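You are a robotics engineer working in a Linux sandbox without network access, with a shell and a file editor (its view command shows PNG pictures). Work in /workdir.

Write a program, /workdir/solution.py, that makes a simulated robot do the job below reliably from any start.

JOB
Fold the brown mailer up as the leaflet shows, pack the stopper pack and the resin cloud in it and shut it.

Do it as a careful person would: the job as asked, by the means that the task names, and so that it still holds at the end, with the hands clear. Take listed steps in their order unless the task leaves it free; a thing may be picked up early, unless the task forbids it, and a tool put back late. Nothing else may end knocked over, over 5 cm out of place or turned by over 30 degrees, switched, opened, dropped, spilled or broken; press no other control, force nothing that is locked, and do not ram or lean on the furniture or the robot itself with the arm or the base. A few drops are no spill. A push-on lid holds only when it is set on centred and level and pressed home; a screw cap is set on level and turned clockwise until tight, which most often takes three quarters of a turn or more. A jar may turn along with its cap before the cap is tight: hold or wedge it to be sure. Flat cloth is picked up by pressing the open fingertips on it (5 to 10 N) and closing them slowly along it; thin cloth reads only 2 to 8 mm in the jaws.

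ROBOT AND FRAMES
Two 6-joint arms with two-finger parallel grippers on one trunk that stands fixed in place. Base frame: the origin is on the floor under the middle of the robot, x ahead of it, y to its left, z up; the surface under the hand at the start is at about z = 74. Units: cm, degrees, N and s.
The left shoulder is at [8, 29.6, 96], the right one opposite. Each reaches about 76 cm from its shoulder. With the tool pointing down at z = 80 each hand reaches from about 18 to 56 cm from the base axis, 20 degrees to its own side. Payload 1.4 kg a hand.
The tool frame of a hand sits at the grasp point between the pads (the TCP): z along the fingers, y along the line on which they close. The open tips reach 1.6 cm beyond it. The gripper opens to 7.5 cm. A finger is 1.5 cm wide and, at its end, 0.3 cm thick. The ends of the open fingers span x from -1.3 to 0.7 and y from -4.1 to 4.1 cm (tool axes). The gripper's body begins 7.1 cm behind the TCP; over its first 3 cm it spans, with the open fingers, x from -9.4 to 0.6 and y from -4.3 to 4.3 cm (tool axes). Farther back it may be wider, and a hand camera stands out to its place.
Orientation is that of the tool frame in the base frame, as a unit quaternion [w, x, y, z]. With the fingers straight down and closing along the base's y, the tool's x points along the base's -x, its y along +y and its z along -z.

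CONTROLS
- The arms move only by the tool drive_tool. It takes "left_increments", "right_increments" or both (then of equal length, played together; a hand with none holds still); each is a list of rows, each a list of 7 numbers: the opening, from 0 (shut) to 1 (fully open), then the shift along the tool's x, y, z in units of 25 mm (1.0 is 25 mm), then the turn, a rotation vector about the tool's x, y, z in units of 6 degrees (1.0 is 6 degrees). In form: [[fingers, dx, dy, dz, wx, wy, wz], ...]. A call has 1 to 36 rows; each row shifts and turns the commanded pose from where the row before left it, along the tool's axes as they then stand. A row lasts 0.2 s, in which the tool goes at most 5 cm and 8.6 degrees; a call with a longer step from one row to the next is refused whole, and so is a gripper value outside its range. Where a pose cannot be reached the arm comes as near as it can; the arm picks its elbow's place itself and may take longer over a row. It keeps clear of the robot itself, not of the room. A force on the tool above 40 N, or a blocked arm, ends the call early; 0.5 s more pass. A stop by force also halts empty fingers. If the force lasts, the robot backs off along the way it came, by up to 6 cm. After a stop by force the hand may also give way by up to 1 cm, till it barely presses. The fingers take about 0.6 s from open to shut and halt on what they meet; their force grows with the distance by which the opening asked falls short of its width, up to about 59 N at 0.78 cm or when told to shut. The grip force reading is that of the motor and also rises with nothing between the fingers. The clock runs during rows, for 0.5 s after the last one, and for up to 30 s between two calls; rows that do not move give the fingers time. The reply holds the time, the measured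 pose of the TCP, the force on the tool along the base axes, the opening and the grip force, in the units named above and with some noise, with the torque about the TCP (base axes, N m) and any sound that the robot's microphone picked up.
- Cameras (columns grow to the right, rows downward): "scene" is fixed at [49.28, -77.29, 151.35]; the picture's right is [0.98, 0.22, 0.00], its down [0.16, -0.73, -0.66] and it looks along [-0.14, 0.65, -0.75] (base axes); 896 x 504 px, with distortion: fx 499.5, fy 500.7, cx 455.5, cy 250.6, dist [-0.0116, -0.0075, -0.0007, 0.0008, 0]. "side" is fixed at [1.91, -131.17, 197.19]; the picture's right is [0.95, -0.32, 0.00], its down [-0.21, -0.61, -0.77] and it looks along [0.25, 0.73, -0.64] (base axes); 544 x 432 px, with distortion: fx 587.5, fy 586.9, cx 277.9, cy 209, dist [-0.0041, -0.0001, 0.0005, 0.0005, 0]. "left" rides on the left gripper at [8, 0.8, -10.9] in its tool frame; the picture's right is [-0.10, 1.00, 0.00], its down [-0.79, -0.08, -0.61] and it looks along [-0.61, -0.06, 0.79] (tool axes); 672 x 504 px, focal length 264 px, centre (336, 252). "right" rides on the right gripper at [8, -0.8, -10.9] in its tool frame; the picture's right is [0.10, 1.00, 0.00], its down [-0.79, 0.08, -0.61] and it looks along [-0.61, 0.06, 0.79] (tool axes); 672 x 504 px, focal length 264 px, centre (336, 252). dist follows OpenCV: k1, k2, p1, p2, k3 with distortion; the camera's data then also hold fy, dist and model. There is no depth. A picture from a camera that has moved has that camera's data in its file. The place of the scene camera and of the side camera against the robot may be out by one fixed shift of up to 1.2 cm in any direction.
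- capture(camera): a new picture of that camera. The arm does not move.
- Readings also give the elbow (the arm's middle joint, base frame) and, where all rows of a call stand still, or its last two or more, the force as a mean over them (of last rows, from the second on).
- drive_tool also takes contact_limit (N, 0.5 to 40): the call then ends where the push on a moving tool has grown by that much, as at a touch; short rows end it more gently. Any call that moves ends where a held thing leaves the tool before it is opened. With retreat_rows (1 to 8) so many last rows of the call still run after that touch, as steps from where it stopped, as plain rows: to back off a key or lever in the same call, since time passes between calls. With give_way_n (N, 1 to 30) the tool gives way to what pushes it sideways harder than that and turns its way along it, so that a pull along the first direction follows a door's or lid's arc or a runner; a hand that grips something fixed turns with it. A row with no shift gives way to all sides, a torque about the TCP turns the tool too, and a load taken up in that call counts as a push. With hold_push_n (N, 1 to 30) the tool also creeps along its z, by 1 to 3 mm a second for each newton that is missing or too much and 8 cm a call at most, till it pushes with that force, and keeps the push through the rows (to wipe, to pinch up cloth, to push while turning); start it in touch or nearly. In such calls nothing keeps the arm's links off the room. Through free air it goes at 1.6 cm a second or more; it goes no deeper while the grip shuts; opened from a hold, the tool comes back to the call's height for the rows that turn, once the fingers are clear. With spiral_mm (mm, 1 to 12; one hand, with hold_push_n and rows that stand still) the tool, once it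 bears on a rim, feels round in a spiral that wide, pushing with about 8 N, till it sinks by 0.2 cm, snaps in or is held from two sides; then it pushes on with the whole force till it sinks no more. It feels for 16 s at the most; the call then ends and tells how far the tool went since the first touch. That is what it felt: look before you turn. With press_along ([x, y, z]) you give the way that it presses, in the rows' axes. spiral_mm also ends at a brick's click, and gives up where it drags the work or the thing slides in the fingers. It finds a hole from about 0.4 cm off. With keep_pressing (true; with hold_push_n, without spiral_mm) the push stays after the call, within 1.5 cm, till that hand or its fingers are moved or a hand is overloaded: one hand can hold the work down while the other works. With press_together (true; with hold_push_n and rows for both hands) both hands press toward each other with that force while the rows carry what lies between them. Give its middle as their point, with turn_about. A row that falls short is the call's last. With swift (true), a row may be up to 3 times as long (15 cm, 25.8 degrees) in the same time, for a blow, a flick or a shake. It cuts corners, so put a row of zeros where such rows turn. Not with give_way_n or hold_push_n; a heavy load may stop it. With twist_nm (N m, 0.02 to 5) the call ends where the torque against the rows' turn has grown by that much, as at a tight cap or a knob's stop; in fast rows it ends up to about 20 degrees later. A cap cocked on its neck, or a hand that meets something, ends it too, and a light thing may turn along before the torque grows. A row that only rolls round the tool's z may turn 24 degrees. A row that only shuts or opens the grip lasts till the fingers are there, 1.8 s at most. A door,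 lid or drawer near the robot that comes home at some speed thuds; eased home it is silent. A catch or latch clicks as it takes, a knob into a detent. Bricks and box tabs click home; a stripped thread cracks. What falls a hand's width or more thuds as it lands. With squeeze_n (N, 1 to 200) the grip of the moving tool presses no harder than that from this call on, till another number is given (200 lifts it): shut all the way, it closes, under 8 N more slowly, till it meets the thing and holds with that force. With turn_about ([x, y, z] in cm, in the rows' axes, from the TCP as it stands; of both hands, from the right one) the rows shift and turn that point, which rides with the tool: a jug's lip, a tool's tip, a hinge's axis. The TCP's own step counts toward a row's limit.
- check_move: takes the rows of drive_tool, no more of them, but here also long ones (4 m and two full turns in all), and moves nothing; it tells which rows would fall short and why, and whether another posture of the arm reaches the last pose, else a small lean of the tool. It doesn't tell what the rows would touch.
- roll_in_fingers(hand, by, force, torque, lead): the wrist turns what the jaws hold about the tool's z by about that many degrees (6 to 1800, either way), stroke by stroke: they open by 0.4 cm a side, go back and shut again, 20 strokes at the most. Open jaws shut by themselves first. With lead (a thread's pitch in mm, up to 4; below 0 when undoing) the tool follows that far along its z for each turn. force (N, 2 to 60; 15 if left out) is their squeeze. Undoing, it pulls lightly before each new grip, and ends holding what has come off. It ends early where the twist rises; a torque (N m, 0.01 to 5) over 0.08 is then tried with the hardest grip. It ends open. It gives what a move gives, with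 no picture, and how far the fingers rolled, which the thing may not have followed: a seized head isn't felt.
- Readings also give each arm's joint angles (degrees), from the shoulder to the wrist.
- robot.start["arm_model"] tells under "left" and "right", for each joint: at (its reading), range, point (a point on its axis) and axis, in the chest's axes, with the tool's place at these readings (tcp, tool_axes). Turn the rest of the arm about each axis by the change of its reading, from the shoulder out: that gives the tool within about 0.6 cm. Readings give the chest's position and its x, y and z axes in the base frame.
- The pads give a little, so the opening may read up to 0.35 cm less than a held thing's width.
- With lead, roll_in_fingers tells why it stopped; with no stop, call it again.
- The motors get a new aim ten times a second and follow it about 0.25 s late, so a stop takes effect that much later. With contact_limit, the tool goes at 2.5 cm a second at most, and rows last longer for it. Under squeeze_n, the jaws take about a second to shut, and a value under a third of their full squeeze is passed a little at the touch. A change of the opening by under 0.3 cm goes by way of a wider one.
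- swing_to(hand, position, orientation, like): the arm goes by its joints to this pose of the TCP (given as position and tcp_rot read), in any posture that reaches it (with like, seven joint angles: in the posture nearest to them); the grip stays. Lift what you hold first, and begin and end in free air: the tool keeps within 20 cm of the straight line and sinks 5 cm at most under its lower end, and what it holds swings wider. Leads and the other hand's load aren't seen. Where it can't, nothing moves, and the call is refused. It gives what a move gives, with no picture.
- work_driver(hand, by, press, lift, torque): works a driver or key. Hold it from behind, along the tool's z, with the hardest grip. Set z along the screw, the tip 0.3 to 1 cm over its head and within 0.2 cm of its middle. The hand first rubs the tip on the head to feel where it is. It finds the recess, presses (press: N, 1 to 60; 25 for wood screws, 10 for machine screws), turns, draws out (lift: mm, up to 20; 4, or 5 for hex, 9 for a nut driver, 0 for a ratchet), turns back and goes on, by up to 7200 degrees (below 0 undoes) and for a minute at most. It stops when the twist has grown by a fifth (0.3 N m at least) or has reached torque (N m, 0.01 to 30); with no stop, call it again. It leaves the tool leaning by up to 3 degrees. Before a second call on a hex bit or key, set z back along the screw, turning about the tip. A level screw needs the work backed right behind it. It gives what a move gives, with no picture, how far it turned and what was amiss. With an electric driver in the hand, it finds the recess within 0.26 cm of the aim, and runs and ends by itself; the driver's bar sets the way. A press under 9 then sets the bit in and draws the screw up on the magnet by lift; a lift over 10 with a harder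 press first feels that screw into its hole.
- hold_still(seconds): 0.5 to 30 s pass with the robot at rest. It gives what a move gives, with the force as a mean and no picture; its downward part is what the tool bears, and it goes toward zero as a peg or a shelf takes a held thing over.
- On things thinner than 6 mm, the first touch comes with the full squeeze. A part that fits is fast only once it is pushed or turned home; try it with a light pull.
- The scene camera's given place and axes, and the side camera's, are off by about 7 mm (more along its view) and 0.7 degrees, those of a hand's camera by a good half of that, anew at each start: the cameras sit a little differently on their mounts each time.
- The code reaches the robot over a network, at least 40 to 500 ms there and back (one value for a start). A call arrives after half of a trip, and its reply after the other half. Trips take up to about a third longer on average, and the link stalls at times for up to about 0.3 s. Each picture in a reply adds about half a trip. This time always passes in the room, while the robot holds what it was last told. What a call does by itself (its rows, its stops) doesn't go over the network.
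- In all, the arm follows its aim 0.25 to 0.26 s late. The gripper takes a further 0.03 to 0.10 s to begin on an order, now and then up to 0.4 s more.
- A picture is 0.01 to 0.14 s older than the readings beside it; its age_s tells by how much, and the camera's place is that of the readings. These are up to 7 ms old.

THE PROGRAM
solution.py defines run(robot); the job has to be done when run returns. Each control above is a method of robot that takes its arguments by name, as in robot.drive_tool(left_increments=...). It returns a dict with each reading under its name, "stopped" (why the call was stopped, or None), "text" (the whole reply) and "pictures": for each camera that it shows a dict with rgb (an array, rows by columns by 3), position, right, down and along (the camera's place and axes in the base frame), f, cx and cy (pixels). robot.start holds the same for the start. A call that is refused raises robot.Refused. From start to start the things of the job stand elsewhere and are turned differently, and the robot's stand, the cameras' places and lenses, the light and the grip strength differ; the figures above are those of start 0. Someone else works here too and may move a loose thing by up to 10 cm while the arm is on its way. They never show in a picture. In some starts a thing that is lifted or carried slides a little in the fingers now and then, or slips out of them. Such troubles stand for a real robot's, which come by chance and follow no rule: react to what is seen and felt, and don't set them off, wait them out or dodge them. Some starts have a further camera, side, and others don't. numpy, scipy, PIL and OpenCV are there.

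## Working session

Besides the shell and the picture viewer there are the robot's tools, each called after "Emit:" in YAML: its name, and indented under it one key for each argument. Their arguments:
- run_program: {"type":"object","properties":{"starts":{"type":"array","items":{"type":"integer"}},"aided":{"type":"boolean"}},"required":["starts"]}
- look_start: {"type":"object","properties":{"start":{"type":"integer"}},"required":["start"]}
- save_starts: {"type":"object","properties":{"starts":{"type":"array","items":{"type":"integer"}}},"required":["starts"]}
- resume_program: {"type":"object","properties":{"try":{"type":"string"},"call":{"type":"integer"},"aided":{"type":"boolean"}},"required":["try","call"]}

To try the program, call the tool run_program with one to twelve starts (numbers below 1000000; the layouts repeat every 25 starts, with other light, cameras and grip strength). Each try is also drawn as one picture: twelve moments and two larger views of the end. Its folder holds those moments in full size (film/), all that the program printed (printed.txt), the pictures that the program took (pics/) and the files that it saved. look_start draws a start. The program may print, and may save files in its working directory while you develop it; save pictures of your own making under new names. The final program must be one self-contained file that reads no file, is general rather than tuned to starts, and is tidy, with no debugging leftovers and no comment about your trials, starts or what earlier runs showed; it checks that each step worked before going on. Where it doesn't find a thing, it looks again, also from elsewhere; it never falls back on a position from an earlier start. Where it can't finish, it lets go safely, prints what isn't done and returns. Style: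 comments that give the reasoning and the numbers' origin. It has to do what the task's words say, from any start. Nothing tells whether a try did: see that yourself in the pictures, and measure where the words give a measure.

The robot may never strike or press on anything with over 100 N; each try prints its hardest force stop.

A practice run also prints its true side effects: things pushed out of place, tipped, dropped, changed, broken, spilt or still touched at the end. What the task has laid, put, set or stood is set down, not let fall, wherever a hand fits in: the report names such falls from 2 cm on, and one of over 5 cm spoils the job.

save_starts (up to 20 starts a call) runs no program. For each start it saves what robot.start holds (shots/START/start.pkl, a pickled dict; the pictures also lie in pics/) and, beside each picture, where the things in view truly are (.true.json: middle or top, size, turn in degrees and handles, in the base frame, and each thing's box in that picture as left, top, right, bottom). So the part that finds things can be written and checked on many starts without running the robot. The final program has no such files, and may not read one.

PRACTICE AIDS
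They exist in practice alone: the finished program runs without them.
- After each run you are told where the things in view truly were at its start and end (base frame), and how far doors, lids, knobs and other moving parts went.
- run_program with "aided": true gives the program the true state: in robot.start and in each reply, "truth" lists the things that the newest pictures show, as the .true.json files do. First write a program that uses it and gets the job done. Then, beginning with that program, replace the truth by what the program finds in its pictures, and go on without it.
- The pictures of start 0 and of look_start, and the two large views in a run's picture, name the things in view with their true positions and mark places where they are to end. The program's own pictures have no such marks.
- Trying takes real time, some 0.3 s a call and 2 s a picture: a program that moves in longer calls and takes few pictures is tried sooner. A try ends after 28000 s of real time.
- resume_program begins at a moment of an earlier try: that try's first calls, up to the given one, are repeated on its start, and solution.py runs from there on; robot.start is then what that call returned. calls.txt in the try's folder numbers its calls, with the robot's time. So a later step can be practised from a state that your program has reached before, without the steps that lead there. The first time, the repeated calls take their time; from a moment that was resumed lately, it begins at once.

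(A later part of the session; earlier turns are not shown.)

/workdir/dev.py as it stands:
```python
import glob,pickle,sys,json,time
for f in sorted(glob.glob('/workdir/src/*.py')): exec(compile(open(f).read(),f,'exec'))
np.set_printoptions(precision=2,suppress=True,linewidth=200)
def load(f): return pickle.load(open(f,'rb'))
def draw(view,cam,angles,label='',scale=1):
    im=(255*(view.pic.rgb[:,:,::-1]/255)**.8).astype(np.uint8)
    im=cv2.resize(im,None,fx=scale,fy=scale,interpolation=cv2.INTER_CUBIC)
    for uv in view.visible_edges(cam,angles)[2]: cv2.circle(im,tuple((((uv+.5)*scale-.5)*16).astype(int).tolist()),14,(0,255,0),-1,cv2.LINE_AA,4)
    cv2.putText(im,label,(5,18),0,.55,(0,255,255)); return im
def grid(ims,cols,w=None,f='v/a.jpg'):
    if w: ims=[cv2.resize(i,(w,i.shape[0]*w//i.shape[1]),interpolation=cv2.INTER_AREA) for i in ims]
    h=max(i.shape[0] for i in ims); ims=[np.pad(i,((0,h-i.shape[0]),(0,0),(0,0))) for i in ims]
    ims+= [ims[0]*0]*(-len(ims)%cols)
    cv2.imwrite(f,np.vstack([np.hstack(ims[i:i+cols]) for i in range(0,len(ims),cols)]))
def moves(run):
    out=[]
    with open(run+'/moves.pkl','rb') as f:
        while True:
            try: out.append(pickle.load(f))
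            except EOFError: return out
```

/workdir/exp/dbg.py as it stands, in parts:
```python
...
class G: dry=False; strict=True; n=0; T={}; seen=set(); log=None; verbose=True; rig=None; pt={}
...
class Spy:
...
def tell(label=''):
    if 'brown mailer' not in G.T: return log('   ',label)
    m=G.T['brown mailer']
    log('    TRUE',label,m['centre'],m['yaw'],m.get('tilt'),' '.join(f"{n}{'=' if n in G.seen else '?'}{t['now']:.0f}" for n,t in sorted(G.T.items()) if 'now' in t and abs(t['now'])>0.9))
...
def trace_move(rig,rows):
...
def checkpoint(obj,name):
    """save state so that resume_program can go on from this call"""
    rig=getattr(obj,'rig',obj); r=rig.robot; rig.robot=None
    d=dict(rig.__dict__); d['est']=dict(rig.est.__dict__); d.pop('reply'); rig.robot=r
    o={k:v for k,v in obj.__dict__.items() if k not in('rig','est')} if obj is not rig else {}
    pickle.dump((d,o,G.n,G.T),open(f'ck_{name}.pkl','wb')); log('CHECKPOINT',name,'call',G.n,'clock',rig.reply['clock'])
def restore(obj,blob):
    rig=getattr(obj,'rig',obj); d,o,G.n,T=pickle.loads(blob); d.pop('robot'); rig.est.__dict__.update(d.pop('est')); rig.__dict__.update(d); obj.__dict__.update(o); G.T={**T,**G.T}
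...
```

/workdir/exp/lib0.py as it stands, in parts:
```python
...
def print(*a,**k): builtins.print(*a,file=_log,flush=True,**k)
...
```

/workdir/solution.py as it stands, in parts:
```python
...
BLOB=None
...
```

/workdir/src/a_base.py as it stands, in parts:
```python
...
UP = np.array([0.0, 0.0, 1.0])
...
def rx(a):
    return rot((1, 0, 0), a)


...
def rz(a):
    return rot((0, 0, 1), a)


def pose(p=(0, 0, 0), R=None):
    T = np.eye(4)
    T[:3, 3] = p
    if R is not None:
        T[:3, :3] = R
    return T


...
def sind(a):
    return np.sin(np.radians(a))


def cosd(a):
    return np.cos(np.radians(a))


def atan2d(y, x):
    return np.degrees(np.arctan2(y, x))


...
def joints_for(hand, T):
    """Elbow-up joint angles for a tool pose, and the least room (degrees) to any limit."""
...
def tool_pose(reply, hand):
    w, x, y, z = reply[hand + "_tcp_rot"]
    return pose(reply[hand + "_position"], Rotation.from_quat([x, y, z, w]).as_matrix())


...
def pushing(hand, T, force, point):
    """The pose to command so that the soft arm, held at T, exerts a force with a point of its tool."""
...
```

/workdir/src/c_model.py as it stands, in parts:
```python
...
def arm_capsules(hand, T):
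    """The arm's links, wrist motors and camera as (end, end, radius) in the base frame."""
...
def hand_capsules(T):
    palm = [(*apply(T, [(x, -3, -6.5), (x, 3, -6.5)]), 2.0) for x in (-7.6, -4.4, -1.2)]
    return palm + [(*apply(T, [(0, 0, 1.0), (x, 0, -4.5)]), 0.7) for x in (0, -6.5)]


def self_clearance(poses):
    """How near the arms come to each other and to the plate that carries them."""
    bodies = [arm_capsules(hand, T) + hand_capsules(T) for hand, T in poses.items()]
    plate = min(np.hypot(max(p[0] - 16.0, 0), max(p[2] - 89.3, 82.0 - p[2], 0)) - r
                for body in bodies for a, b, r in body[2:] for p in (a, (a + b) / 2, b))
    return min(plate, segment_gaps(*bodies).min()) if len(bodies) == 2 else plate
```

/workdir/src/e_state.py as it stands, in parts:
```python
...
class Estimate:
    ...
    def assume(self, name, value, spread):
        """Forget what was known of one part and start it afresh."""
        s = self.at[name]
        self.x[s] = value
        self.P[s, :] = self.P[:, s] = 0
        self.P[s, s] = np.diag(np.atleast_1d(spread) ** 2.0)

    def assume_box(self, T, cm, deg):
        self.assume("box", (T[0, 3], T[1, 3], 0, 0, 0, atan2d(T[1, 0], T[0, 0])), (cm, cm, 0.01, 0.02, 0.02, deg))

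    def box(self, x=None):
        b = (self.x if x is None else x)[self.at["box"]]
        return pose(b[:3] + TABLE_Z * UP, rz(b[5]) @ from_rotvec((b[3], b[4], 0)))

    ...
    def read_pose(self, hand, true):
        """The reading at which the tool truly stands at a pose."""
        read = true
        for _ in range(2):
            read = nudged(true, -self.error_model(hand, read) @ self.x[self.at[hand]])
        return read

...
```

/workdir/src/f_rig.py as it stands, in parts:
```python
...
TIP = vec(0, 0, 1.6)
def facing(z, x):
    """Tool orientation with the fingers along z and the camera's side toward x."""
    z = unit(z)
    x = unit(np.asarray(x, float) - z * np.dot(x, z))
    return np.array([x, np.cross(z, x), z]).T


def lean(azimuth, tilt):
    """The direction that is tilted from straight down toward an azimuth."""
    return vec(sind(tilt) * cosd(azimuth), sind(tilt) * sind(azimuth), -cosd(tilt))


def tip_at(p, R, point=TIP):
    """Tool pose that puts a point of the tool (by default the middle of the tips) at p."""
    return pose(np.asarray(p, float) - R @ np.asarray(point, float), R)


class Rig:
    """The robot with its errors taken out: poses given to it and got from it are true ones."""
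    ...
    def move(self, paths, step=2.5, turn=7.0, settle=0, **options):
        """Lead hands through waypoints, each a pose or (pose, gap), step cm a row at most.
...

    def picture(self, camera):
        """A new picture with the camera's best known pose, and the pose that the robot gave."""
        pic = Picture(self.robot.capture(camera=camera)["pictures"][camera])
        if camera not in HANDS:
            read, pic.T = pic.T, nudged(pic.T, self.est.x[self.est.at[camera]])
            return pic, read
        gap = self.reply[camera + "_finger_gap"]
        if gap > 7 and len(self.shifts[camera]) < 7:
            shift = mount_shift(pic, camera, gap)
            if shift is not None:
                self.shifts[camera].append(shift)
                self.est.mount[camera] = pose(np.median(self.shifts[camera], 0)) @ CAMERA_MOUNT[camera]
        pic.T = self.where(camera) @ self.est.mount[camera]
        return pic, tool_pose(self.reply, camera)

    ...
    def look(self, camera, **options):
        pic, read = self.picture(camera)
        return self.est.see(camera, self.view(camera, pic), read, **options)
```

```bash
cd /workdir && cat $(./last)/log.txt | cut -c1-160
```

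```text
box [  43.36   -8.59    0.     -0.     -0.   -105.24] [4, 3]
    TRUE  [43.5, -8.5, 74.2] -105.0 0 
CHECKPOINT cal call 25 clock 42.5
26 l [-13.05   2.2    4.16] e [-0.05  0.2   0.16] F [-3 -8  0] g 0.0
26 r [13.25  1.84  4.  ] e [ 0.25 -0.16  0.  ] F [ 2 -5  2] g 0.0
27 l [-13.08   2.06   1.22] e [-0.08  0.05  0.22] F [-1  0  3] g 0.0
27 r [13.14  2.03  1.1 ] e [0.14 0.03 0.1 ] F [1 0 2] g 0.0
28 l [-13.33   1.45  -0.35] e [0.34 0.64 1.01] F [-3 -6 15] g 0.0
28 r [13.48  1.4  -0.13] e [-0.3   0.41  0.63] F [ 2 -4 19] g 0.0
29 l [-17.08  -4.76  -0.25] e [1.67 3.43 1.16] F [4 6 7] g 0.0
29 r [10.28  0.9  -0.5 ] e [2.76 1.93 0.83] F [11  1 29] g 0.0
30 l [-18.65  -5.42   3.83] e [ 0.16  0.08 -0.17] F [ 1  3 -3] g 0.0
30 r [6.57 1.35 3.79] e [ 0.29  0.01 -0.21] F [ 1 -2 -2] g 0.0
    TRUE  [41.7, -4.9, 74.2] -95.0 0 topR=1
32 fit left 269 303 [-2.56 -2.7   0.01 -0.01 -0.37  4.62] 
33 fit right 240 276 [-0.11  0.04 -0.01 -0.02 -0.05  0.21] 
34 r [ 5.18 -0.    2.06] e [ 0.18 -0.    0.06] F [1 0 2] g 0.0
34 l [ -4.12 -12.41  -2.21] e [-0.12 -0.14  0.06] F [-2 -1  4] g 0.0
35 r [ 5.93 -0.79 -0.24] e [-0.64  0.28  1.21] F [ 7 -5 29] g 0.0
CHECKPOINT edge call 35 clock 63.0
36 l [ -4.1  -11.03  -1.48] e [-0.1  -0.53 -0.48] F [ 1 -1 -5] g 0.0
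    TRUE  [41.8, -4.9, 74.1] -95.0 0 front=5 topR=1
37 l [ -4.43 -10.97   0.23] e [-0.43 -0.86 -0.73] F [ 1 -2 -5] g 0.0
    TRUE at [41.9, -4.8, 74.1] -96.0 0 front=9 topR=1
39 l [ -4.45 -11.04  -0.87] e [-0.45 -0.89 -0.52] F [-2 -3  4] g 0.0
    TRUE back [42.0, -4.8, 74.1] -96.0 0 topR=1
41 l [ -4.2  -10.23   1.7 ] e [-0.2  -0.5  -0.52] F [ 0 -1 -5] g 0.0
    TRUE at [42.1, -4.7, 74.1] -97.0 0 topR=1
43 l [-4.02 -9.65  0.54] e [-0.02  0.5   0.89] F [-2 -1  3] g 0.0
43   >> stopped in row 3 (left hand): the force on the tool passed its limit at 43 N (the readings are from after the stop); the commanded pose is now the measu
```

```bash
cd /workdir && cat > exp/e1.py <<'E'
def run(robot):
    rig=Rig(Spy(robot)); restore(rig,BLOB); B=rig.est.box()
    C=(.5,0,1.6); G.pt={'left':TIP,'right':C}
    def L(a,r=5):
        t=np.interp(a,(0,60,120),(62,55,40))
        return B@tip_at((-2,-5.15-r*cosd(a)-.5*sind(a),.15+r*sind(a)-.5*cosd(a)),facing(lean(42,t),(0,0,-1)))
    rig.move({'left':[L(-15,8),L(-15,5)]},1); tell()
    for a in (0,15,30,45,60,90,110,125):
        rig.move({'left':[L(b) for b in range(max(a-60,0),a+1,15)]+[L(a)]},.6); rig.picture('side'); tell('at')
        if a: rig.move({'left':[L(max(a-20,-5)),L(max(a-50,-5))]},1); rig.picture('side'); tell('back')
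    rig.move({'left':L(70,9)},settle=30); rig.picture('side'); tell()
    checkpoint(rig,'f')
E
./mk exp/e1.py runs/019_start18/ck_edge.pkl; ./dry
```

```text
!! close 36 -2.9
!! close 37 -1.2
!! close 38 -1.2
!! close 39 -1.2
!! close 40 -1.2
!! close 41 -1.2
!! close 42 -1.2
!! close 43 -1.2
!! close 44 -1.2
!! close 45 -0.5
!! close 46 0.1
dry ok 41 s 52 calls
```

```bash
cd /workdir && sed -i 's/lean(42,t)/lean(np.interp(a,(0,90),(33,45)),t)/; s/(62,55,40)/(70,60,40)/; s/L(-15,8)/L(-15,7.3)/; s/tip_at((-2,/tip_at((-4,/' exp/e1.py; ./mk exp/e1.py runs/019_start18/ck_edge.pkl; ./dry
```

```text
!! unreachable 36 left -17.4 [ -46.   62.   63. -105.  -13.    4.]
!! close 36 -2.1
!! unreachable 37 left -10.2 [-43.  57.  61. -98. -16.   6.]
!! close 37 -0.9
!! unreachable 38 left -9.1 [-44.  54.  62. -97. -15.   5.]
!! close 38 -0.9
!! unreachable 39 left -9.8 [-43.  55.  62. -98. -15.   5.]
!! close 39 -0.9
!! unreachable 40 left -9.1 [-44.  54.  62. -97. -15.   5.]
!! close 40 -0.9
!! unreachable 41 left -9.8 [-43.  55.  62. -98. -15.   5.]
!! close 41 -0.8
!! unreachable 42 left -9.1 [-44.  54.  62. -97. -15.   5.]
!! close 42 -0.9
!! unreachable 43 left -9.8 [-43.  55.  62. -98. -15.   5.]
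!! close 43 -0.8
!! unreachable 44 left -9.1 [-44.  54.  62. -97. -15.   5.]
!! close 44 -0.9
!! unreachable 45 left -3.7 [-45.  49.  64. -92. -13.   5.]
!! close 45 -0.9
!! unreachable 46 left -0.6 [-45.  46.  64. -89. -12.   5.]
!! close 46 -0.8
!! close 47 1.2
dry ok 41 s 52 calls
```

```bash
cd /workdir && sed -i 's/(33,45)/(42,45)/; s/(70,60,40)/(52,52,40)/; s/tip_at((-4,/tip_at((-2,/' exp/e1.py; ./mk exp/e1.py runs/019_start18/ck_edge.pkl; ./dry
```

```text
!! close 36 0.2
dry ok 41 s 52 calls
```

Emit:
resume_program:
  try: "019_start18"
  call: 35
  aided: true

```text
start 18: the program ran to its end; ended at 116 s after 33 calls; force stops 0; side effects: mailer is still touched; picture: runs/020_start18/film.png
truly, at the start (base frame, cm): brown mailer middle [43.5, -8.5, 74.2], turned -105.0 degrees; stopper pack middle [50.9, -34.8, 75.0], turned 27.0 degrees; brown mailer inside top [43.9, -8.6, 74.3], turned -105.0 degrees; resin cloud middle [54.5, 33.7, 74.9], turned 156.0 degrees; brown mailer right front ear middle [32.8, -16.7, 74.2], turned to -0.0 degrees (shut 90.0, open 0.0); brown mailer front wall middle [35.5, -6.3, 74.2], turned to -0.0 degrees (shut 90.0, open 0.0); brown mailer right outer wall middle [40.3, -20.1, 74.2], turned to 0.0 degrees (shut 90.0, open 0.0); brown mailer left front ear middle [38.5, 4.0, 74.2], turned to -0.0 degrees (shut 90.0, open 0.0); brown mailer right wall top middle [39.4, -23.5, 74.2], turned to -0.0 degrees (shut 90.0, open 0.0); brown mailer right inner wall middle [38.5, -26.7, 74.2], turned to -0.0 degrees (shut 90.0, open 0.0); brown mailer right back ear middle [48.5, -21.1, 74.2], turned to -0.0 degrees (shut 90.0, open 0.0); brown mailer left outer wall middle [46.6, 3.0, 74.2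], turned to 0.0 degrees (shut 90.0, open 0.0); brown mailer left wall top middle [47.6, 6.4, 74.2], turned to -0.0 degrees (shut 90.0, open 0.0); brown mailer left inner wall middle [48.5, 9.7, 74.2], turned to -0.0 degrees (shut 90.0, open 0.0); brown mailer back wall middle [51.5, -10.7, 74.2], turned to -0.0 degrees (shut 90.0, open 0.0); brown mailer right lid wing middle [56.7, -22.5, 74.2], turned to -0.0 degrees (shut 90.0, open 0.0)
truly, at the end (base frame, cm): brown mailer middle [42.3, -4.6, 74.1], turned -97.0 degrees; stopper pack middle [50.9, -34.8, 75.0], turned 27.0 degrees; brown mailer inside top [42.7, -4.6, 74.3], turned -97.0 degrees; resin cloud middle [54.5, 33.7, 74.9], turned 156.0 degrees; brown mailer right outer wall middle [40.8, -16.5, 74.2], turned to 0.1 degrees (shut 90.0, open 0.0); brown mailer right front ear middle [32.9, -14.2, 74.2], turned to 0.3 degrees (shut 90.0, open 0.0); brown mailer right wall top middle [40.4, -19.9, 74.2], turned to 1.0 degrees (shut 90.0, open 0.0); brown mailer front wall middle [34.1, -3.5, 74.2], turned to 0.0 degrees (shut 90.0, open 0.0); brown mailer right back ear middle [49.1, -16.2, 74.2], turned to 0.1 degrees (shut 90.0, open 0.0); brown mailer back wall middle [50.6, -5.6, 74.2], turned to 0.0 degrees (shut 90.0, open 0.0); brown mailer right inner wall middle [40.0, -23.3, 74.2], turned to -0.0 degrees (shut 90.0, open 0.0); brown mailer left front ear middle [35.6, 7.1, 74.2], turned to 0.2 degrees (shut 90.0, open 0.0); brown mailer left outer wall middle [43.8, 7.4, 74.2], turned to 0.1 degrees (shut 90.0, open 0.0); brown mailer right lid wing middle [57.4, -16.5, 74.2], turned to 0.0 degrees (shut 90.0, open 0.0); brown mailer lid middle [58.6, -6.6, 74.2], turned to -0.0 degrees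 (shut 90.0, open 0.0); brown mailer left wall top middle [44.2, 10.8, 74.2], turned to 0.4 degrees (shut 90.0, open 0.0)
truly, parts that move: brown mailer right front ear turns from 90 (shut) to 0 (open) degrees: -0 at the start, -0 to 0.3 on the way, 0.3 at the end; brown mailer front wall turns from 90 (shut) to 0 (open) degrees: -0 at the start, -0.1 to 8 on the way, 0 at the end; brown mailer right outer wall turns from 90 (shut) to 0 (open) degrees: 0 at the start, -0.1 to 0.1 on the way, 0.1 at the end; brown mailer left front ear turns from 90 (shut) to 0 (open) degrees: -0 at the start, -0 to 0.2 on the way, 0.2 at the end; brown mailer right wall top turns from 90 (shut) to 0 (open) degrees: -0 at the start, -0 to 1.3 on the way, 1 at the end; brown mailer right inner wall turns from 90 (shut) to 0 (open) degrees: -0 at the start, -0 to -0 on the way, -0 at the end; brown mailer right back ear turns from 90 (shut) to 0 (open) degrees: -0 at the start, -0 to 0.1 on the way, 0.1 at the end; brown mailer left outer wall turns from 90 (shut) to 0 (open) degrees: 0 at the start, -0.1 to 0.1 on the way, 0.1 at the end
```

```bash
cd /workdir && cat $(./last)/log.txt | cut -c1-260
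```

```text
!! close 36 0.2
36 l [ -1.86 -11.61  -2.38] e [ 0.14 -1.76 -0.76] F [ -9 -16   8] g 0.0
    TRUE  [41.7, -4.9, 74.1] -95.0 0 topR=1
37 l [ -2.25 -11.22  -1.25] e [-0.25 -1.07 -0.9 ] F [ 1 -1 -4] g 0.0
    TRUE at [42.1, -4.8, 74.1] -96.0 0 front=8 topR=1
39 l [ -2.33 -11.16   0.01] e [-0.34 -1.05 -0.95] F [ 2  0 -5] g 0.0
    TRUE at [42.1, -4.7, 74.1] -97.0 0 front=8 topR=1
41 l [ -2.15 -11.2   -1.28] e [-0.15 -1.11 -0.5 ] F [-5 -6  6] g 0.0
    TRUE back [42.1, -4.7, 74.1] -97.0 0 topR=1
43 l [ -2.1  -10.13   1.85] e [-0.1  -0.4  -0.37] F [ 1  0 -3] g 0.0
    TRUE at [42.2, -4.7, 74.1] -97.0 0 topR=1
45 l [-0.95 -9.13  0.72] e [1.05 0.96 1.5 ] F [ 0 -2  7] g 0.0
    TRUE back [42.3, -4.7, 74.1] -97.0 0 topR=1
47 l [-1.89 -9.06  3.22] e [ 0.11 -0.02 -0.11] F [ 0 -1 -2] g 0.0
    TRUE at [42.3, -4.7, 74.1] -97.0 0 topR=1
49 l [-0.82 -9.04  0.69] e [1.18 1.05 1.48] F [-2 -1  8] g 0.0
    TRUE back [42.3, -4.7, 74.1] -97.0 0 topR=1
51 l [-1.92 -8.07  4.14] e [ 0.08  0.02 -0.09] F [ 0 -1 -3] g 0.0
    TRUE at [42.3, -4.6, 74.1] -97.0 0 topR=1
53 l [ -1.73 -10.04   0.77] e [0.27 0.12 0.25] F [-1  1  5] g 0.0
    TRUE back [42.3, -4.6, 74.1] -97.0 0 topR=1
55 l [-1.76 -5.62  5.3 ] e [0.24 0.03 0.15] F [-3 -3  1] g 0.0
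    TRUE at [42.3, -4.6, 74.1] -97.0 0 topR=1
57 l [-1.98 -9.33  3.03] e [ 0.02 -0.03  0.05] F [ 0 -1  3] g 0.0
    TRUE back [42.3, -4.6, 74.1] -97.0 0 topR=1
59 l [-1.83 -3.94  5.1 ] e [ 0.17 -0.03  0.08] F [-2 -2  1] g 0.0
    TRUE at [42.3, -4.6, 74.1] -97.0 0 topR=1
61 l [-1.97 -8.1   4.2 ] e [ 0.03 -0.02 -0.03] F [0 1 2] g 0.0
    TRUE back [42.3, -4.6, 74.1] -97.0 0 topR=1
63 l [-1.77 -2.7   4.69] e [ 0.23 -0.01  0.16] F [-2 -4  1] g 0.0
    TRUE at [42.3, -4.6, 74.1] -97.0 0 topR=1
65 l [-2.   -7.05  4.72] e [-0.   -0.12 -0.13] F [ 3  3 -3] g 0.0
    TRUE back [42.3, -4.6, 74.1] -97.0 0 topR=1
67 l [-1.81 -8.75  8.38] e [ 0.19 -0.06 -0.05] F [ 1  3 -2] g 0.0
    TRUE  [42.3, -4.6, 74.1] -97.0 0 topR=1
CHECKPOINT f call 68 clock 115.4
```

```bash
cd /workdir && cat > exp/e1.py <<'E'
def run(robot):
    rig=Rig(Spy(robot)); restore(rig,BLOB); B=rig.est.box(); h='left'
    R0=facing(lean(0,5),(-1,0,0)); s=np.sign(R0[1,1])   # s: finger that is toward +v
    def P(a,gap,dz=0,v=-4.5,N=0):
        G.pt[h]=(.5,s*gap/2,1.6); return pushing(h,B@tip_at((-3,v,.15+dz),rx(-a)@R0,G.pt[h]),(0,0,-N),G.pt[h])
    rig.move({h:[(P(-3,7.5,5),7.5),P(-3,7.5,1)]})
    rig.move({h:[P(-3,7.5),P(-3.5,7.5,N=12)]},.3); tell()
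    rig.move({h:(None,5)},2,squeeze_n=16); tell(); rig.picture(h)
    for a in (0,3,6,10,15,20,30,40,50,60):
        rig.move({h:P(a,6.8,0,-4.7,20)},1,3); rig.picture(h); tell(rig.reply[h+'_grip_force'])
        if rig.reply[h+'_finger_gap']<5.5: break
    rig.move({h:(None,7.5)},1,3); tell()
    rig.move({h:P(a,7.5,4,-4.9)},1,3); tell()
    rig.move({h:P(20,7.5,10,-4.9)},settle=25); rig.picture(h); tell()
    checkpoint(rig,'f')
E
./mk exp/e1.py runs/012_start4/ck_cal.pkl; ./dry
```

```text
dry ok 16 s 32 calls
```

Emit:
resume_program:
  try: "012_start4"
  call: 25
  aided: true

```text
start 4: the program ran to its end; ended at 82 s after 28 calls; force stops 0; side effects: none; picture: runs/021_start4/film.png
truly, at the start (base frame, cm): brown mailer middle [40.7, -0.4, 74.1], turned -73.0 degrees; stopper pack middle [37.9, -25.5, 75.0], turned -40.0 degrees; brown mailer inside top [41.1, -0.3, 74.3], turned -73.0 degrees; resin cloud middle [49.7, 21.4, 74.9], turned 58.0 degrees; brown mailer left front ear middle [29.7, 7.4, 74.1], turned to -0.0 degrees (shut 90.0, open 0.0); brown mailer left wall top middle [36.1, 14.3, 74.1], turned to -0.0 degrees (shut 90.0, open 0.0); brown mailer left inner wall middle [35.1, 17.6, 74.1], turned to -0.0 degrees (shut 90.0, open 0.0); brown mailer left outer wall middle [37.1, 11.0, 74.1], turned to -0.0 degrees (shut 90.0, open 0.0); brown mailer left back ear middle [45.3, 12.3, 74.1], turned to 0.0 degrees (shut 90.0, open 0.0); brown mailer front wall middle [32.8, -2.9, 74.1], turned to 0.0 degrees (shut 90.0, open 0.0); brown mailer right front ear middle [36.1, -13.1, 74.1], turned to -0.0 degrees (shut 90.0, open 0.0); brown mailer back wall middle [48.7, 2.0, 74.1], turned to -0.0 degrees (shut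 90.0, open 0.0); brown mailer left lid wing middle [53.4, 14.0, 74.1], turned to 0.0 degrees (shut 90.0, open 0.0); brown mailer right outer wall middle [44.3, -11.9, 74.1], turned to -0.0 degrees (shut 90.0, open 0.0); brown mailer right wall top middle [45.3, -15.2, 74.1], turned to -0.0 degrees (shut 90.0, open 0.0); brown mailer lid middle [56.4, 4.5, 74.1], turned to -0.0 degrees (shut 90.0, open 0.0)
truly, at the end (base frame, cm): brown mailer middle [40.2, -0.4, 74.2], turned -73.0 degrees; stopper pack middle [37.9, -25.5, 75.0], turned -40.0 degrees; brown mailer inside top [40.5, -0.2, 74.3], turned -73.0 degrees; resin cloud middle [49.7, 21.4, 74.9], turned 58.0 degrees; brown mailer front wall middle [32.4, -2.7, 75.2], turned to 20.1 degrees (shut 90.0, open 0.0); brown mailer left front ear middle [29.4, 7.6, 75.2], turned to 0.0 degrees (shut 90.0, open 0.0); brown mailer right front ear middle [35.6, -13.0, 75.2], turned to 0.0 degrees (shut 90.0, open 0.0); brown mailer left outer wall middle [36.7, 11.1, 74.2], turned to 0.1 degrees (shut 90.0, open 0.0); brown mailer left wall top middle [35.7, 14.5, 74.2], turned to -0.0 degrees (shut 90.0, open 0.0); brown mailer right outer wall middle [43.6, -11.9, 74.2], turned to 0.2 degrees (shut 90.0, open 0.0); brown mailer left inner wall middle [34.7, 17.7, 74.2], turned to -0.0 degrees (shut 90.0, open 0.0); brown mailer back wall middle [48.1, 2.0, 74.2], turned to -0.0 degrees (shut 90.0, open 0.0); brown mailer left back ear middle [44.9, 12.3, 74.2], turned to 0.0 degrees (shut 90.0, open 0.0); brown mailer right wall top middle [44.6, -15.2, 74.2], turned to -0.0 degrees (shut 90.0, open 0.0); brown mailer right back ear middle [51.1, -8.3, 74.2], turned to 0.0 degrees (shut 90.0, open 0.0); brown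 mailer right inner wall middle [45.6, -18.4, 74.2], turned to -0.0 degrees (shut 90.0, open 0.0)
truly, parts that move: brown mailer left front ear turns from 90 (shut) to 0 (open) degrees: -0 at the start, -0 to -0 on the way, 0 at the end; brown mailer left wall top turns from 90 (shut) to 0 (open) degrees: -0 at the start, -0 to -0 on the way, -0 at the end; brown mailer left inner wall turns from 90 (shut) to 0 (open) degrees: -0 at the start, -0 to -0 on the way, -0 at the end; brown mailer left outer wall turns from 90 (shut) to 0 (open) degrees: -0 at the start, -0 to 0.1 on the way, 0.1 at the end; brown mailer left back ear turns from 90 (shut) to 0 (open) degrees: 0 at the start, 0 to 0 on the way, 0 at the end; brown mailer front wall turns from 90 (shut) to 0 (open) degrees: 0 at the start, 0 to 47.4 on the way, 20.1 at the end; brown mailer right front ear turns from 90 (shut) to 0 (open) degrees: -0 at the start, -0 to -0 on the way, 0 at the end; brown mailer back wall turns from 90 (shut) to 0 (open) degrees: -0 at the start, -0 to -0 on the way, -0 at the end
```

```bash
cd /workdir && cat $(./last)/log.txt | cut -c1-260
```

```text
26 l [-3.12 -4.49  1.37] e [-0.12  0.01  0.22] F [1 0 2] g 7.49
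27 l [-3.08 -4.8   0.04] e [0.27 0.79 1.02] F [ 4  4 19] g 7.46
    TRUE  [40.7, -0.4, 74.1] -73.0 0 
28 l [-3.18 -5.03  0.04] e [0.17 0.56 1.02] F [-1 -3 19] g 5.98
    TRUE  [40.3, -0.6, 74.1] -72.0 0 
30 l [-3.36 -5.44 -0.14] e [0.2  0.74 1.39] F [ 1 -5 26] g 5.98
    TRUE 14.4 [40.3, -0.5, 74.1] -72.0 0 front=3
32 l [-3.32 -5.41 -0.13] e [0.22 0.53 1.31] F [ 1 -3 25] g 5.98
    TRUE 14.6 [40.3, -0.5, 74.1] -72.0 0 front=7
34 l [-3.31 -5.4  -0.1 ] e [0.2  0.3  1.27] F [ 4 -2 23] g 5.98
    TRUE 14.2 [40.3, -0.5, 74.1] -72.0 0 front=9
36 l [-3.21 -5.35 -0.08] e [0.26 0.01 1.25] F [ 1 -3 21] g 5.95
    TRUE 13.9 [40.3, -0.5, 74.1] -72.0 0 front=13
38 l [-3.24 -5.31 -0.07] e [ 0.19 -0.39  1.26] F [ 1 -3 22] g 5.95
    TRUE 13.7 [40.3, -0.5, 74.1] -72.0 0 front=18
40 l [-3.24 -5.23 -0.06] e [ 0.14 -0.73  1.35] F [ 1 -4 19] g 5.95
    TRUE 14.0 [40.3, -0.5, 74.1] -72.0 0 front=23
42 l [-3.21 -5.16 -0.06] e [ 0.11 -1.44  1.7 ] F [-1 -3 18] g 5.95
    TRUE 13.6 [40.3, -0.5, 74.1] -72.0 0 front=33
44 l [-3.23 -5.17 -0.11] e [ 0.09 -2.    2.19] F [ 0 -3 18] g 5.95
    TRUE 13.4 [40.3, -0.5, 74.1] -72.0 0 front=43
!! unreachable 46 left -17.1 [-34.  93. -76. 105. -36.  51.]
46 l [-3.26 -5.2  -0.11] e [ 0.2  -2.08  2.6 ] F [ 6  3 20] g 5.93
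    TRUE 12.9 [40.3, -0.5, 74.1] -72.0 0 front=46
!! unreachable 48 left -26.3 [-33.  96. -76. 114. -41.  58.]
48 l [-3.27 -5.5  -0.13] e [ 0.47 -1.81  2.46] F [ 3  1 20] g 5.9
    TRUE 13.5 [40.2, -0.5, 74.1] -73.0 0 front=47
!! unreachable 50 left -26.3 [-33.  96. -76. 114. -41.  58.]
50 l [-3.4  -6.05  0.24] e [ 0.33 -2.37  2.83] F [ 6  4 22] g 7.36
    TRUE  [40.2, -0.5, 74.2] -73.0 0 front=20
!! unreachable 51 left -34.5 [-33.  90. -76. 122. -46.  57.]
51 l [-3.69 -6.78  3.5 ] e [-0.69 -1.88 -0.65] F [ 5  5 -1] g 7.49
    TRUE  [40.2, -0.4, 74.2] -73.0 0 front=20
!! unreachable 52 left -29.4 [-34.  87. -76. 117. -43.  51.]
52 l [-3.91 -8.52  9.46] e [-0.91 -3.62 -0.69] F [ 3  1 -1] g 7.49
    TRUE  [40.2, -0.4, 74.2] -73.0 0 front=20
CHECKPOINT f call 53 clock 81.8
```

```bash
cd /workdir && python3 - <<'E'
s=open('src/f_rig.py').read()
s=s.replace('''    def picture(self''','''    def swing(self, hand, T):
        """Go to a pose in free air by the joints, which also makes the command known again."""
        read = self.est.read_pose(hand, T)
        x, y, z, w = Rotation.from_matrix(read[:3, :3]).as_quat().tolist()
        self.reply = self.robot.swing_to(hand=hand, position=read[:3, 3].tolist(), orientation=[w, x, y, z])
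        self.command[hand] = read
        trace_move(self, [hand])  # DEBUG

    def picture(self''')
open('src/f_rig.py','w').write(s)
s=open('dry').read()
s=s.replace("Rig.look=","""    def swing_to(s,hand,position,orientation):
        s.T[hand]=tool_pose({hand+'_position':position,hand+'_tcp_rot':orientation},hand); return s.reply()
Rig.look=""",1); open('dry','w').write(s)
E
cat > exp/e1.py <<'E'
def run(robot):
    rig=Rig(Spy(robot)); restore(rig,BLOB); B=rig.est.box()
    C=(.5,0,1.6); G.pt={'left':TIP,'right':C}
    Rr=facing(lean(170,40),-lean(170,90))
    def L(a,r=5):
        t=np.interp(a,(0,60,120),(45,40,30))
        return B@tip_at((-5,-5.15-r*cosd(a)-.5*sind(a),.15+r*sind(a)-.5*cosd(a)),facing(lean(45,t),(0,0,-1)))
    rig.swing('left',L(70,12)); rig.est.assume_box(B,.5,1); rig.est.assume('front',20,8); rig.look('left'); B=rig.est.box()
    rig.move({'right':(B@tip_at((6,0,1.5),Rr,C),0),'left':[(L(30,8.5),0),L(11,7.3)]})
    rig.move({'right':[B@tip_at((6,0,0.1),Rr,C),pushing('right',B@tip_at((6,0,.1),Rr,C),(0,0,-12),C)],'left':[L(13)]},.4)
    for a in (45,60,75,90,105,120,135):
        rig.move({'left':[L(b) for b in range(max(a-45,15),a+1,15)]},.6); rig.picture('side'); tell('at')
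        rig.move({'left':[L(max(a-25,13)),L(max(a-50,13))]},1); rig.picture('side'); tell('back')
    rig.move({'left':L(70,9)},settle=30); rig.picture('side'); tell()
    checkpoint(rig,'f')
E
./mk exp/e1.py runs/021_start4/ck_f.pkl; ./dry
```

```text
!! close 55 -1.8
!! close 56 1.0
!! close 57 -0.7
!! close 58 -0.9
!! close 59 -0.7
!! close 60 -0.2
!! close 61 -0.9
!! close 62 -0.8
!! close 63 -0.6
!! close 64 -0.9
!! close 65 -0.5
!! close 66 -0.0
!! close 67 0.4
!! close 68 1.2
!! close 71 -0.1
dry ok 44 s 71 calls
```

```bash
cd /workdir && sed -i 's/lean(45,t)/lean(25,t)/; s/(45,40,30)/(42,40,30)/' exp/e1.py; ./mk exp/e1.py runs/021_start4/ck_f.pkl; ./dry
```

```text
!! close 55 -0.9
!! close 56 0.7
dry ok 44 s 71 calls
```

Emit:
resume_program:
  try: "021_start4"
  call: 53
  aided: true

```text
start 4: the program ran to its end; ended at 88 s after 3 calls; force stops 0; side effects: none; picture: runs/022_start4/film.png
truly, at the start (base frame, cm): brown mailer middle [40.7, -0.4, 74.1], turned -73.0 degrees; stopper pack middle [37.9, -25.5, 75.0], turned -40.0 degrees; brown mailer inside top [41.1, -0.3, 74.3], turned -73.0 degrees; resin cloud middle [49.7, 21.4, 74.9], turned 58.0 degrees; brown mailer left front ear middle [29.7, 7.4, 74.1], turned to -0.0 degrees (shut 90.0, open 0.0); brown mailer left wall top middle [36.1, 14.3, 74.1], turned to -0.0 degrees (shut 90.0, open 0.0); brown mailer left inner wall middle [35.1, 17.6, 74.1], turned to -0.0 degrees (shut 90.0, open 0.0); brown mailer left outer wall middle [37.1, 11.0, 74.1], turned to -0.0 degrees (shut 90.0, open 0.0); brown mailer left back ear middle [45.3, 12.3, 74.1], turned to 0.0 degrees (shut 90.0, open 0.0); brown mailer front wall middle [32.8, -2.9, 74.1], turned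 to 0.0 degrees (shut 90.0, open 0.0); brown mailer right front ear middle [36.1, -13.1, 74.1], turned to -0.0 degrees (shut 90.0, open 0.0); brown mailer back wall middle [48.7, 2.0, 74.1], turned to -0.0 degrees (shut 90.0, open 0.0); brown mailer left lid wing middle [53.4, 14.0, 74.1], turned to 0.0 degrees (shut 90.0, open 0.0); brown mailer right outer wall middle [44.3, -11.9, 74.1], turned to -0.0 degrees (shut 90.0, open 0.0); brown mailer right wall top middle [45.3, -15.2, 74.1], turned to -0.0 degrees (shut 90.0, open 0.0); brown mailer lid middle [56.4, 4.5, 74.1], turned to -0.0 degrees (shut 90.0, open 0.0)
truly, at the end (base frame, cm): brown mailer middle [40.2, -0.4, 74.2], turned -73.0 degrees; stopper pack middle [37.9, -25.5, 75.0], turned -40.0 degrees; brown mailer inside top [40.5, -0.2, 74.3], turned -73.0 degrees; resin cloud middle [49.7, 21.4, 74.9], turned 58.0 degrees; brown mailer right front ear middle [35.6, -13.0, 75.2], turned to 0.0 degrees (shut 90.0, open 0.0); brown mailer right outer wall middle [43.6, -11.9, 74.2], turned to 0.2 degrees (shut 90.0, open 0.0); brown mailer left front ear middle [29.4, 7.6, 75.2], turned to 0.0 degrees (shut 90.0, open 0.0); brown mailer front wall middle [32.4, -2.7, 75.2], turned to 20.1 degrees (shut 90.0, open 0.0); brown mailer right wall top middle [44.6, -15.2, 74.2], turned to -0.0 degrees (shut 90.0, open 0.0); brown mailer right inner wall middle [45.6, -18.4, 74.2], turned to -0.0 degrees (shut 90.0, open 0.0); brown mailer right back ear middle [51.1, -8.3, 74.2], turned to 0.0 degrees (shut 90.0, open 0.0); brown mailer left outer wall middle [36.7, 11.1, 74.2], turned to 0.1 degrees (shut 90.0, open 0.0); brown mailer left wall top middle [35.7, 14.5, 74.2], turned to -0.0 degrees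 (shut 90.0, open 0.0); brown mailer back wall middle [48.1, 2.0, 74.2], turned to -0.0 degrees (shut 90.0, open 0.0); brown mailer left inner wall middle [34.7, 17.7, 74.2], turned to -0.0 degrees (shut 90.0, open 0.0); brown mailer left back ear middle [44.9, 12.3, 74.2], turned to 0.0 degrees (shut 90.0, open 0.0)
truly, parts that move: brown mailer left front ear turns from 90 (shut) to 0 (open) degrees: -0 at the start, -0 to -0 on the way, 0 at the end; brown mailer left wall top turns from 90 (shut) to 0 (open) degrees: -0 at the start, -0 to -0 on the way, -0 at the end; brown mailer left inner wall turns from 90 (shut) to 0 (open) degrees: -0 at the start, -0 to -0 on the way, -0 at the end; brown mailer left outer wall turns from 90 (shut) to 0 (open) degrees: -0 at the start, -0 to 0.1 on the way, 0.1 at the end; brown mailer left back ear turns from 90 (shut) to 0 (open) degrees: 0 at the start, 0 to 0 on the way, 0 at the end; brown mailer front wall turns from 90 (shut) to 0 (open) degrees: 0 at the start, 0 to 47.4 on the way, 20.1 at the end; brown mailer right front ear turns from 90 (shut) to 0 (open) degrees: -0 at the start, -0 to -0 on the way, 0 at the end; brown mailer back wall turns from 90 (shut) to 0 (open) degrees: -0 at the start, -0 to -0 on the way, -0 at the end
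```

```bash
cd /workdir && cat $(./last)/log.txt | cut -c1-260
```

```text
54 l [-4.96 -9.82 11.19] e [ 0.04 -0.1  -0.07] F [ 2  1 -1] g 7.49
55 fit left 303 320 [ 0.55  0.36 -0.02  0.09  0.1   0.22] front=20
!! close 56 -1.3
56 r [ 9.54 -4.73  5.68] e [ 3.54 -4.73  4.18] F [ 0 -3  1] g 1.51
56 l [ -4.85 -11.94   6.03] e [0.15 0.47 4.97] F [-4 -1  2] g 2.68
56   >> left hand out of reach, approached as far as the arm can: row 12 (row 12: the arm would meet the robot's body; short by 0.4 cm and 0.0 degrees)
```

```bash
cd /workdir && sed -i 's/lean(25,t),(0,0,-1)/lean(np.interp(a,(10,60),(22,30)),t),(-1,-.6,0)/; s/tip_at((-5,/tip_at((-4,/' exp/e1.py; ./mk exp/e1.py runs/021_start4/ck_f.pkl; ./dry
```

```text
!! close 55 -1.3
!! close 56 0.4
!! close 57 1.3
!! close 59 1.3
!! close 60 1.4
!! close 61 1.4
!! close 62 1.3
!! close 63 1.3
dry ok 44 s 71 calls
```

```bash
cd /workdir && cat > t.py <<'E'
from dev import *
B=pose((40.2,-.4,74),rz(-73))
out=[]
for az in (10,20,30,45,60):
  for t in (30,40,50):
    best=(-99,)
    for c in range(0,360,15):
        T=B@tip_at((-4,-12.4,1),facing(lean(az,t),lean(c,90)))
        q,m=joints_for('left',T); cl=self_clearance({'left':T}); low=min(min(a[2],b[2])-r for a,b,r in arm_capsules('left',T)+hand_capsules(T)[:3])-74
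        if m>0 and low>1: best=max(best,(round(cl,1),c,round(m),round(low,1)))
    print(az,t,round(atan2d(sind(t)*sind(az),cosd(t))),*best)
E
python3 t.py
```

```text
10 30 6 3.8 180 42 6.3
10 40 8 3.6 180 31 4.1
10 50 12 2.6 195 23 1.4
20 30 11 3.2 180 41 6.0
20 40 16 1.7 180 31 4.4
20 50 22 1.9 210 22 1.4
30 30 16 2.5 180 43 5.7
30 40 23 0.8 195 33 4.2
30 50 31 0.6 225 22 1.6
45 30 22 1.5 180 47 5.3
45 40 31 0.3 225 35 4.1
45 50 40 -1.4 240 25 1.6
60 30 27 0.7 180 54 4.9
60 40 36 -0.1 225 44 4.2
60 50 46 -2.3 240 35 1.4
```

```bash
cd /workdir && sed -i 's/lean(np.interp(a,(10,60),(22,30)),t),(-1,-.6,0)/lean(45,t),(-1,0,0)/; s/(42,40,30)/(28,38,30)/' exp/e1.py; ./mk exp/e1.py runs/021_start4/ck_f.pkl; ./dry
```

```text
dry ok 44 s 71 calls
```

Emit:
resume_program:
  try: "021_start4"
  call: 53
  aided: true

```text
start 4: the program ran to its end; ended at 139 s after 34 calls; force stops 0; side effects: mailer is still touched; picture: runs/023_start4/film.png
truly, at the start (base frame, cm): brown mailer middle [40.7, -0.4, 74.1], turned -73.0 degrees; stopper pack middle [37.9, -25.5, 75.0], turned -40.0 degrees; brown mailer inside top [41.1, -0.3, 74.3], turned -73.0 degrees; resin cloud middle [49.7, 21.4, 74.9], turned 58.0 degrees; brown mailer left front ear middle [29.7, 7.4, 74.1], turned to -0.0 degrees (shut 90.0, open 0.0); brown mailer left wall top middle [36.1, 14.3, 74.1], turned to -0.0 degrees (shut 90.0, open 0.0); brown mailer left inner wall middle [35.1, 17.6, 74.1], turned to -0.0 degrees (shut 90.0, open 0.0); brown mailer left outer wall middle [37.1, 11.0, 74.1], turned to -0.0 degrees (shut 90.0, open 0.0); brown mailer left back ear middle [45.3, 12.3, 74.1], turned to 0.0 degrees (shut 90.0, open 0.0); brown mailer front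 wall middle [32.8, -2.9, 74.1], turned to 0.0 degrees (shut 90.0, open 0.0); brown mailer right front ear middle [36.1, -13.1, 74.1], turned to -0.0 degrees (shut 90.0, open 0.0); brown mailer back wall middle [48.7, 2.0, 74.1], turned to -0.0 degrees (shut 90.0, open 0.0); brown mailer left lid wing middle [53.4, 14.0, 74.1], turned to 0.0 degrees (shut 90.0, open 0.0); brown mailer right outer wall middle [44.3, -11.9, 74.1], turned to -0.0 degrees (shut 90.0, open 0.0); brown mailer right wall top middle [45.3, -15.2, 74.1], turned to -0.0 degrees (shut 90.0, open 0.0); brown mailer lid middle [56.4, 4.5, 74.1], turned to -0.0 degrees (shut 90.0, open 0.0)
truly, at the end (base frame, cm): brown mailer middle [41.5, 0.1, 74.1], turned -78.0 degrees; stopper pack middle [37.9, -25.5, 75.0], turned -40.0 degrees; brown mailer inside top [41.9, 0.2, 74.3], turned -78.0 degrees; resin cloud middle [49.7, 21.4, 74.9], turned 58.0 degrees; brown mailer right outer wall middle [44.1, -11.6, 74.2], turned to 0.1 degrees (shut 90.0, open 0.0); brown mailer right front ear middle [36.0, -12.1, 75.1], turned to 0.0 degrees (shut 90.0, open 0.0); brown mailer right wall top middle [44.8, -15.0, 74.2], turned to -0.0 degrees (shut 90.0, open 0.0); brown mailer right back ear middle [51.8, -8.6, 74.2], turned to 0.1 degrees (shut 90.0, open 0.0); brown mailer front wall middle [33.6, -1.6, 75.1], turned to 18.0 degrees (shut 90.0, open 0.0); brown mailer back wall middle [49.6, 1.9, 74.1], turned to 0.0 degrees (shut 90.0, open 0.0); brown mailer left front ear middle [31.4, 8.9, 75.1], turned to 0.0 degrees (shut 90.0, open 0.0); brown mailer right inner wall middle [45.6, -18.3, 74.2], turned to -0.0 degrees (shut 90.0, open 0.0); brown mailer left outer wall middle [38.9, 11.9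, 74.2], turned to 0.0 degrees (shut 90.0, open 0.0); brown mailer right lid wing middle [59.7, -6.1, 74.2], turned to 0.0 degrees (shut 90.0, open 0.0); brown mailer lid middle [57.6, 3.7, 74.2], turned to -0.0 degrees (shut 90.0, open 0.0); brown mailer left wall top middle [38.2, 15.3, 74.2], turned to -0.0 degrees (shut 90.0, open 0.0)
truly, parts that move: brown mailer left front ear turns from 90 (shut) to 0 (open) degrees: -0 at the start, -0 to -0 on the way, 0 at the end; brown mailer left wall top turns from 90 (shut) to 0 (open) degrees: -0 at the start, -0 to -0 on the way, -0 at the end; brown mailer left inner wall turns from 90 (shut) to 0 (open) degrees: -0 at the start, -0 to -0 on the way, -0 at the end; brown mailer left outer wall turns from 90 (shut) to 0 (open) degrees: -0 at the start, -0 to 0.1 on the way, 0 at the end; brown mailer left back ear turns from 90 (shut) to 0 (open) degrees: 0 at the start, 0 to 0.1 on the way, 0.1 at the end; brown mailer front wall turns from 90 (shut) to 0 (open) degrees: 0 at the start, 0 to 46.1 on the way, 18 at the end; brown mailer right front ear turns from 90 (shut) to 0 (open) degrees: -0 at the start, -0 to -0 on the way, 0 at the end; brown mailer back wall turns from 90 (shut) to 0 (open) degrees: -0 at the start, -0.2 to -0 on the way, 0 at the end
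```

```bash
cd /workdir && cat $(./last)/log.txt | cut -c1-260
```

```text
54 l [-4.   -9.83 11.11] e [-0.   -0.1  -0.14] F [ 6  1 -1] g 7.49
55 fit left 238 245 [ 0.26  0.54  0.06 -0.07  0.27 -0.16] front=21
!! close 56 1.3
56 r [ 6.15 -0.12  1.67] e [ 0.15 -0.12  0.17] F [1 1 1] g 0.0
56 l [ -4.3  -12.13   1.09] e [-0.3   0.28  0.04] F [ 1 -1  0] g 1.48
57 r [ 6.21 -0.24 -0.17] e [-0.99  0.68  1.2 ] F [ 1 -3 15] g 0.0
57 l [ -4.25 -10.21   0.81] e [-0.26 -0.07  0.02] F [ 0 -1  1] g 0.0
58 l [-4.22 -9.59  2.81] e [-0.22 -0.55 -0.52] F [ 2 -1 -3] g 0.0
    TRUE at [40.9, -0.2, 74.1] -74.0 0 front=33
60 l [ -3.93 -10.12   0.77] e [ 0.07  0.02 -0.01] F [-4 -1  2] g 0.0
    TRUE back [40.9, -0.2, 74.1] -74.0 0 front=22
62 l [-4.37 -8.89  3.58] e [-0.37 -0.81 -0.65] F [ 4 -2 -3] g 0.0
    TRUE at [41.0, -0.1, 74.1] -75.0 0 front=40
64 l [ -4.03 -10.17   0.83] e [-0.03 -0.04  0.05] F [-3 -1  0] g 0.0
    TRUE back [41.0, -0.1, 74.1] -75.0 0 front=23
66 l [-4.67 -7.73  4.16] e [-0.67 -0.8  -0.69] F [-1 -2 -4] g 0.0
    TRUE at [41.5, 0.1, 74.2] -78.0 0 front=46
68 l [-3.94 -9.74  1.98] e [0.06 0.15 0.17] F [-4  0  3] g 0.0
    TRUE back [41.5, 0.1, 74.1] -78.0 0 front=16
70 l [-3.99 -5.59  5.1 ] e [ 0.01  0.06 -0.05] F [-4 -2  0] g 0.0
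    TRUE at [41.5, 0.1, 74.1] -78.0 0 front=18
72 l [-3.99 -9.18  3.09] e [0.01 0.12 0.11] F [-3  0  2] g 0.0
    TRUE back [41.5, 0.1, 74.1] -78.0 0 front=18
74 l [-3.9  -4.27  5.11] e [ 0.1   0.06 -0.  ] F [-2 -2 -1] g 0.0
    TRUE at [41.5, 0.1, 74.1] -78.0 0 front=18
76 l [-4.11 -8.43  4.01] e [-0.11  0.    0.05] F [1 0 1] g 0.0
    TRUE back [41.5, 0.1, 74.1] -78.0 0 front=18
78 l [-3.92 -2.99  4.77] e [0.08 0.09 0.04] F [ 1 -2 -1] g 0.0
    TRUE at [41.5, 0.1, 74.1] -78.0 0 front=18
80 l [-4.03 -7.33  4.51] e [-0.03 -0.   -0.17] F [ 3  2 -2] g 0.0
    TRUE back [41.5, 0.1, 74.1] -78.0 0 front=18
82 l [-4.13 -2.08  3.98] e [-0.13 -0.11 -0.06] F [-3 -2  1] g 0.0
    TRUE at [41.5, 0.1, 74.1] -78.0 0 front=18
84 l [-4.11 -5.96  4.97] e [-0.11  0.12 -0.11] F [ 4  2 -2] g 0.0
    TRUE back [41.5, 0.1, 74.1] -78.0 0 front=18
86 l [-3.91 -8.72  8.45] e [ 0.09 -0.02  0.01] F [-1  1  0] g 0.0
    TRUE  [41.5, 0.1, 74.1] -78.0 0 front=18
CHECKPOINT f call 87 clock 138.2
```

```bash
cd /workdir && cat > exp/e1.py <<'E'
def run(robot):
    rig=Rig(Spy(robot)); restore(rig,BLOB); B=rig.est.box()
    C=(.5,0,1.6); G.pt={'left':TIP,'right':C}
    Rr=facing(lean(180,40),-lean(180,90))
    def L(a,r=3.8):
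        t=np.interp(a,(0,60,120),(28,40,35))
        return B@tip_at((-4,-5.15-r*cosd(a)-.3*sind(a),.15+r*sind(a)-.3*cosd(a)),facing(lean(np.interp(a,(60,130),(45,15)),t),(-1,0,0)))
    rig.swing('left',L(70,12)); rig.est.assume_box(B,.5,1); rig.est.assume('front',20,8); rig.look('left'); B=rig.est.box()
    H=B@tip_at((10.5,1.2,0.15),Rr,C)
    rig.move({'right':(pose(UP)@H,7.5),'left':[(L(30,8.5),0),L(9,7.3)]})
    rig.move({'right':[H,pushing('right',H,(0,0,-18),C)],'left':[L(12,5)]},.4)
    for a in (60,75,90,105,120,135,150,165):
        rig.move({'left':[L(b) for b in range(max(a-45,30),a+1,15)]},.6); rig.picture('side'); tell('at')
        rig.move({'left':[L(max(a-25,17)),L(max(a-55,17))]},1); rig.picture('side'); tell('back')
    rig.move({'left':L(70,9)},settle=30); rig.picture('side'); tell()
    checkpoint(rig,'f')
E
./mk exp/e1.py runs/021_start4/ck_f.pkl; ./dry
```

```text
dry ok 44 s 73 calls
```

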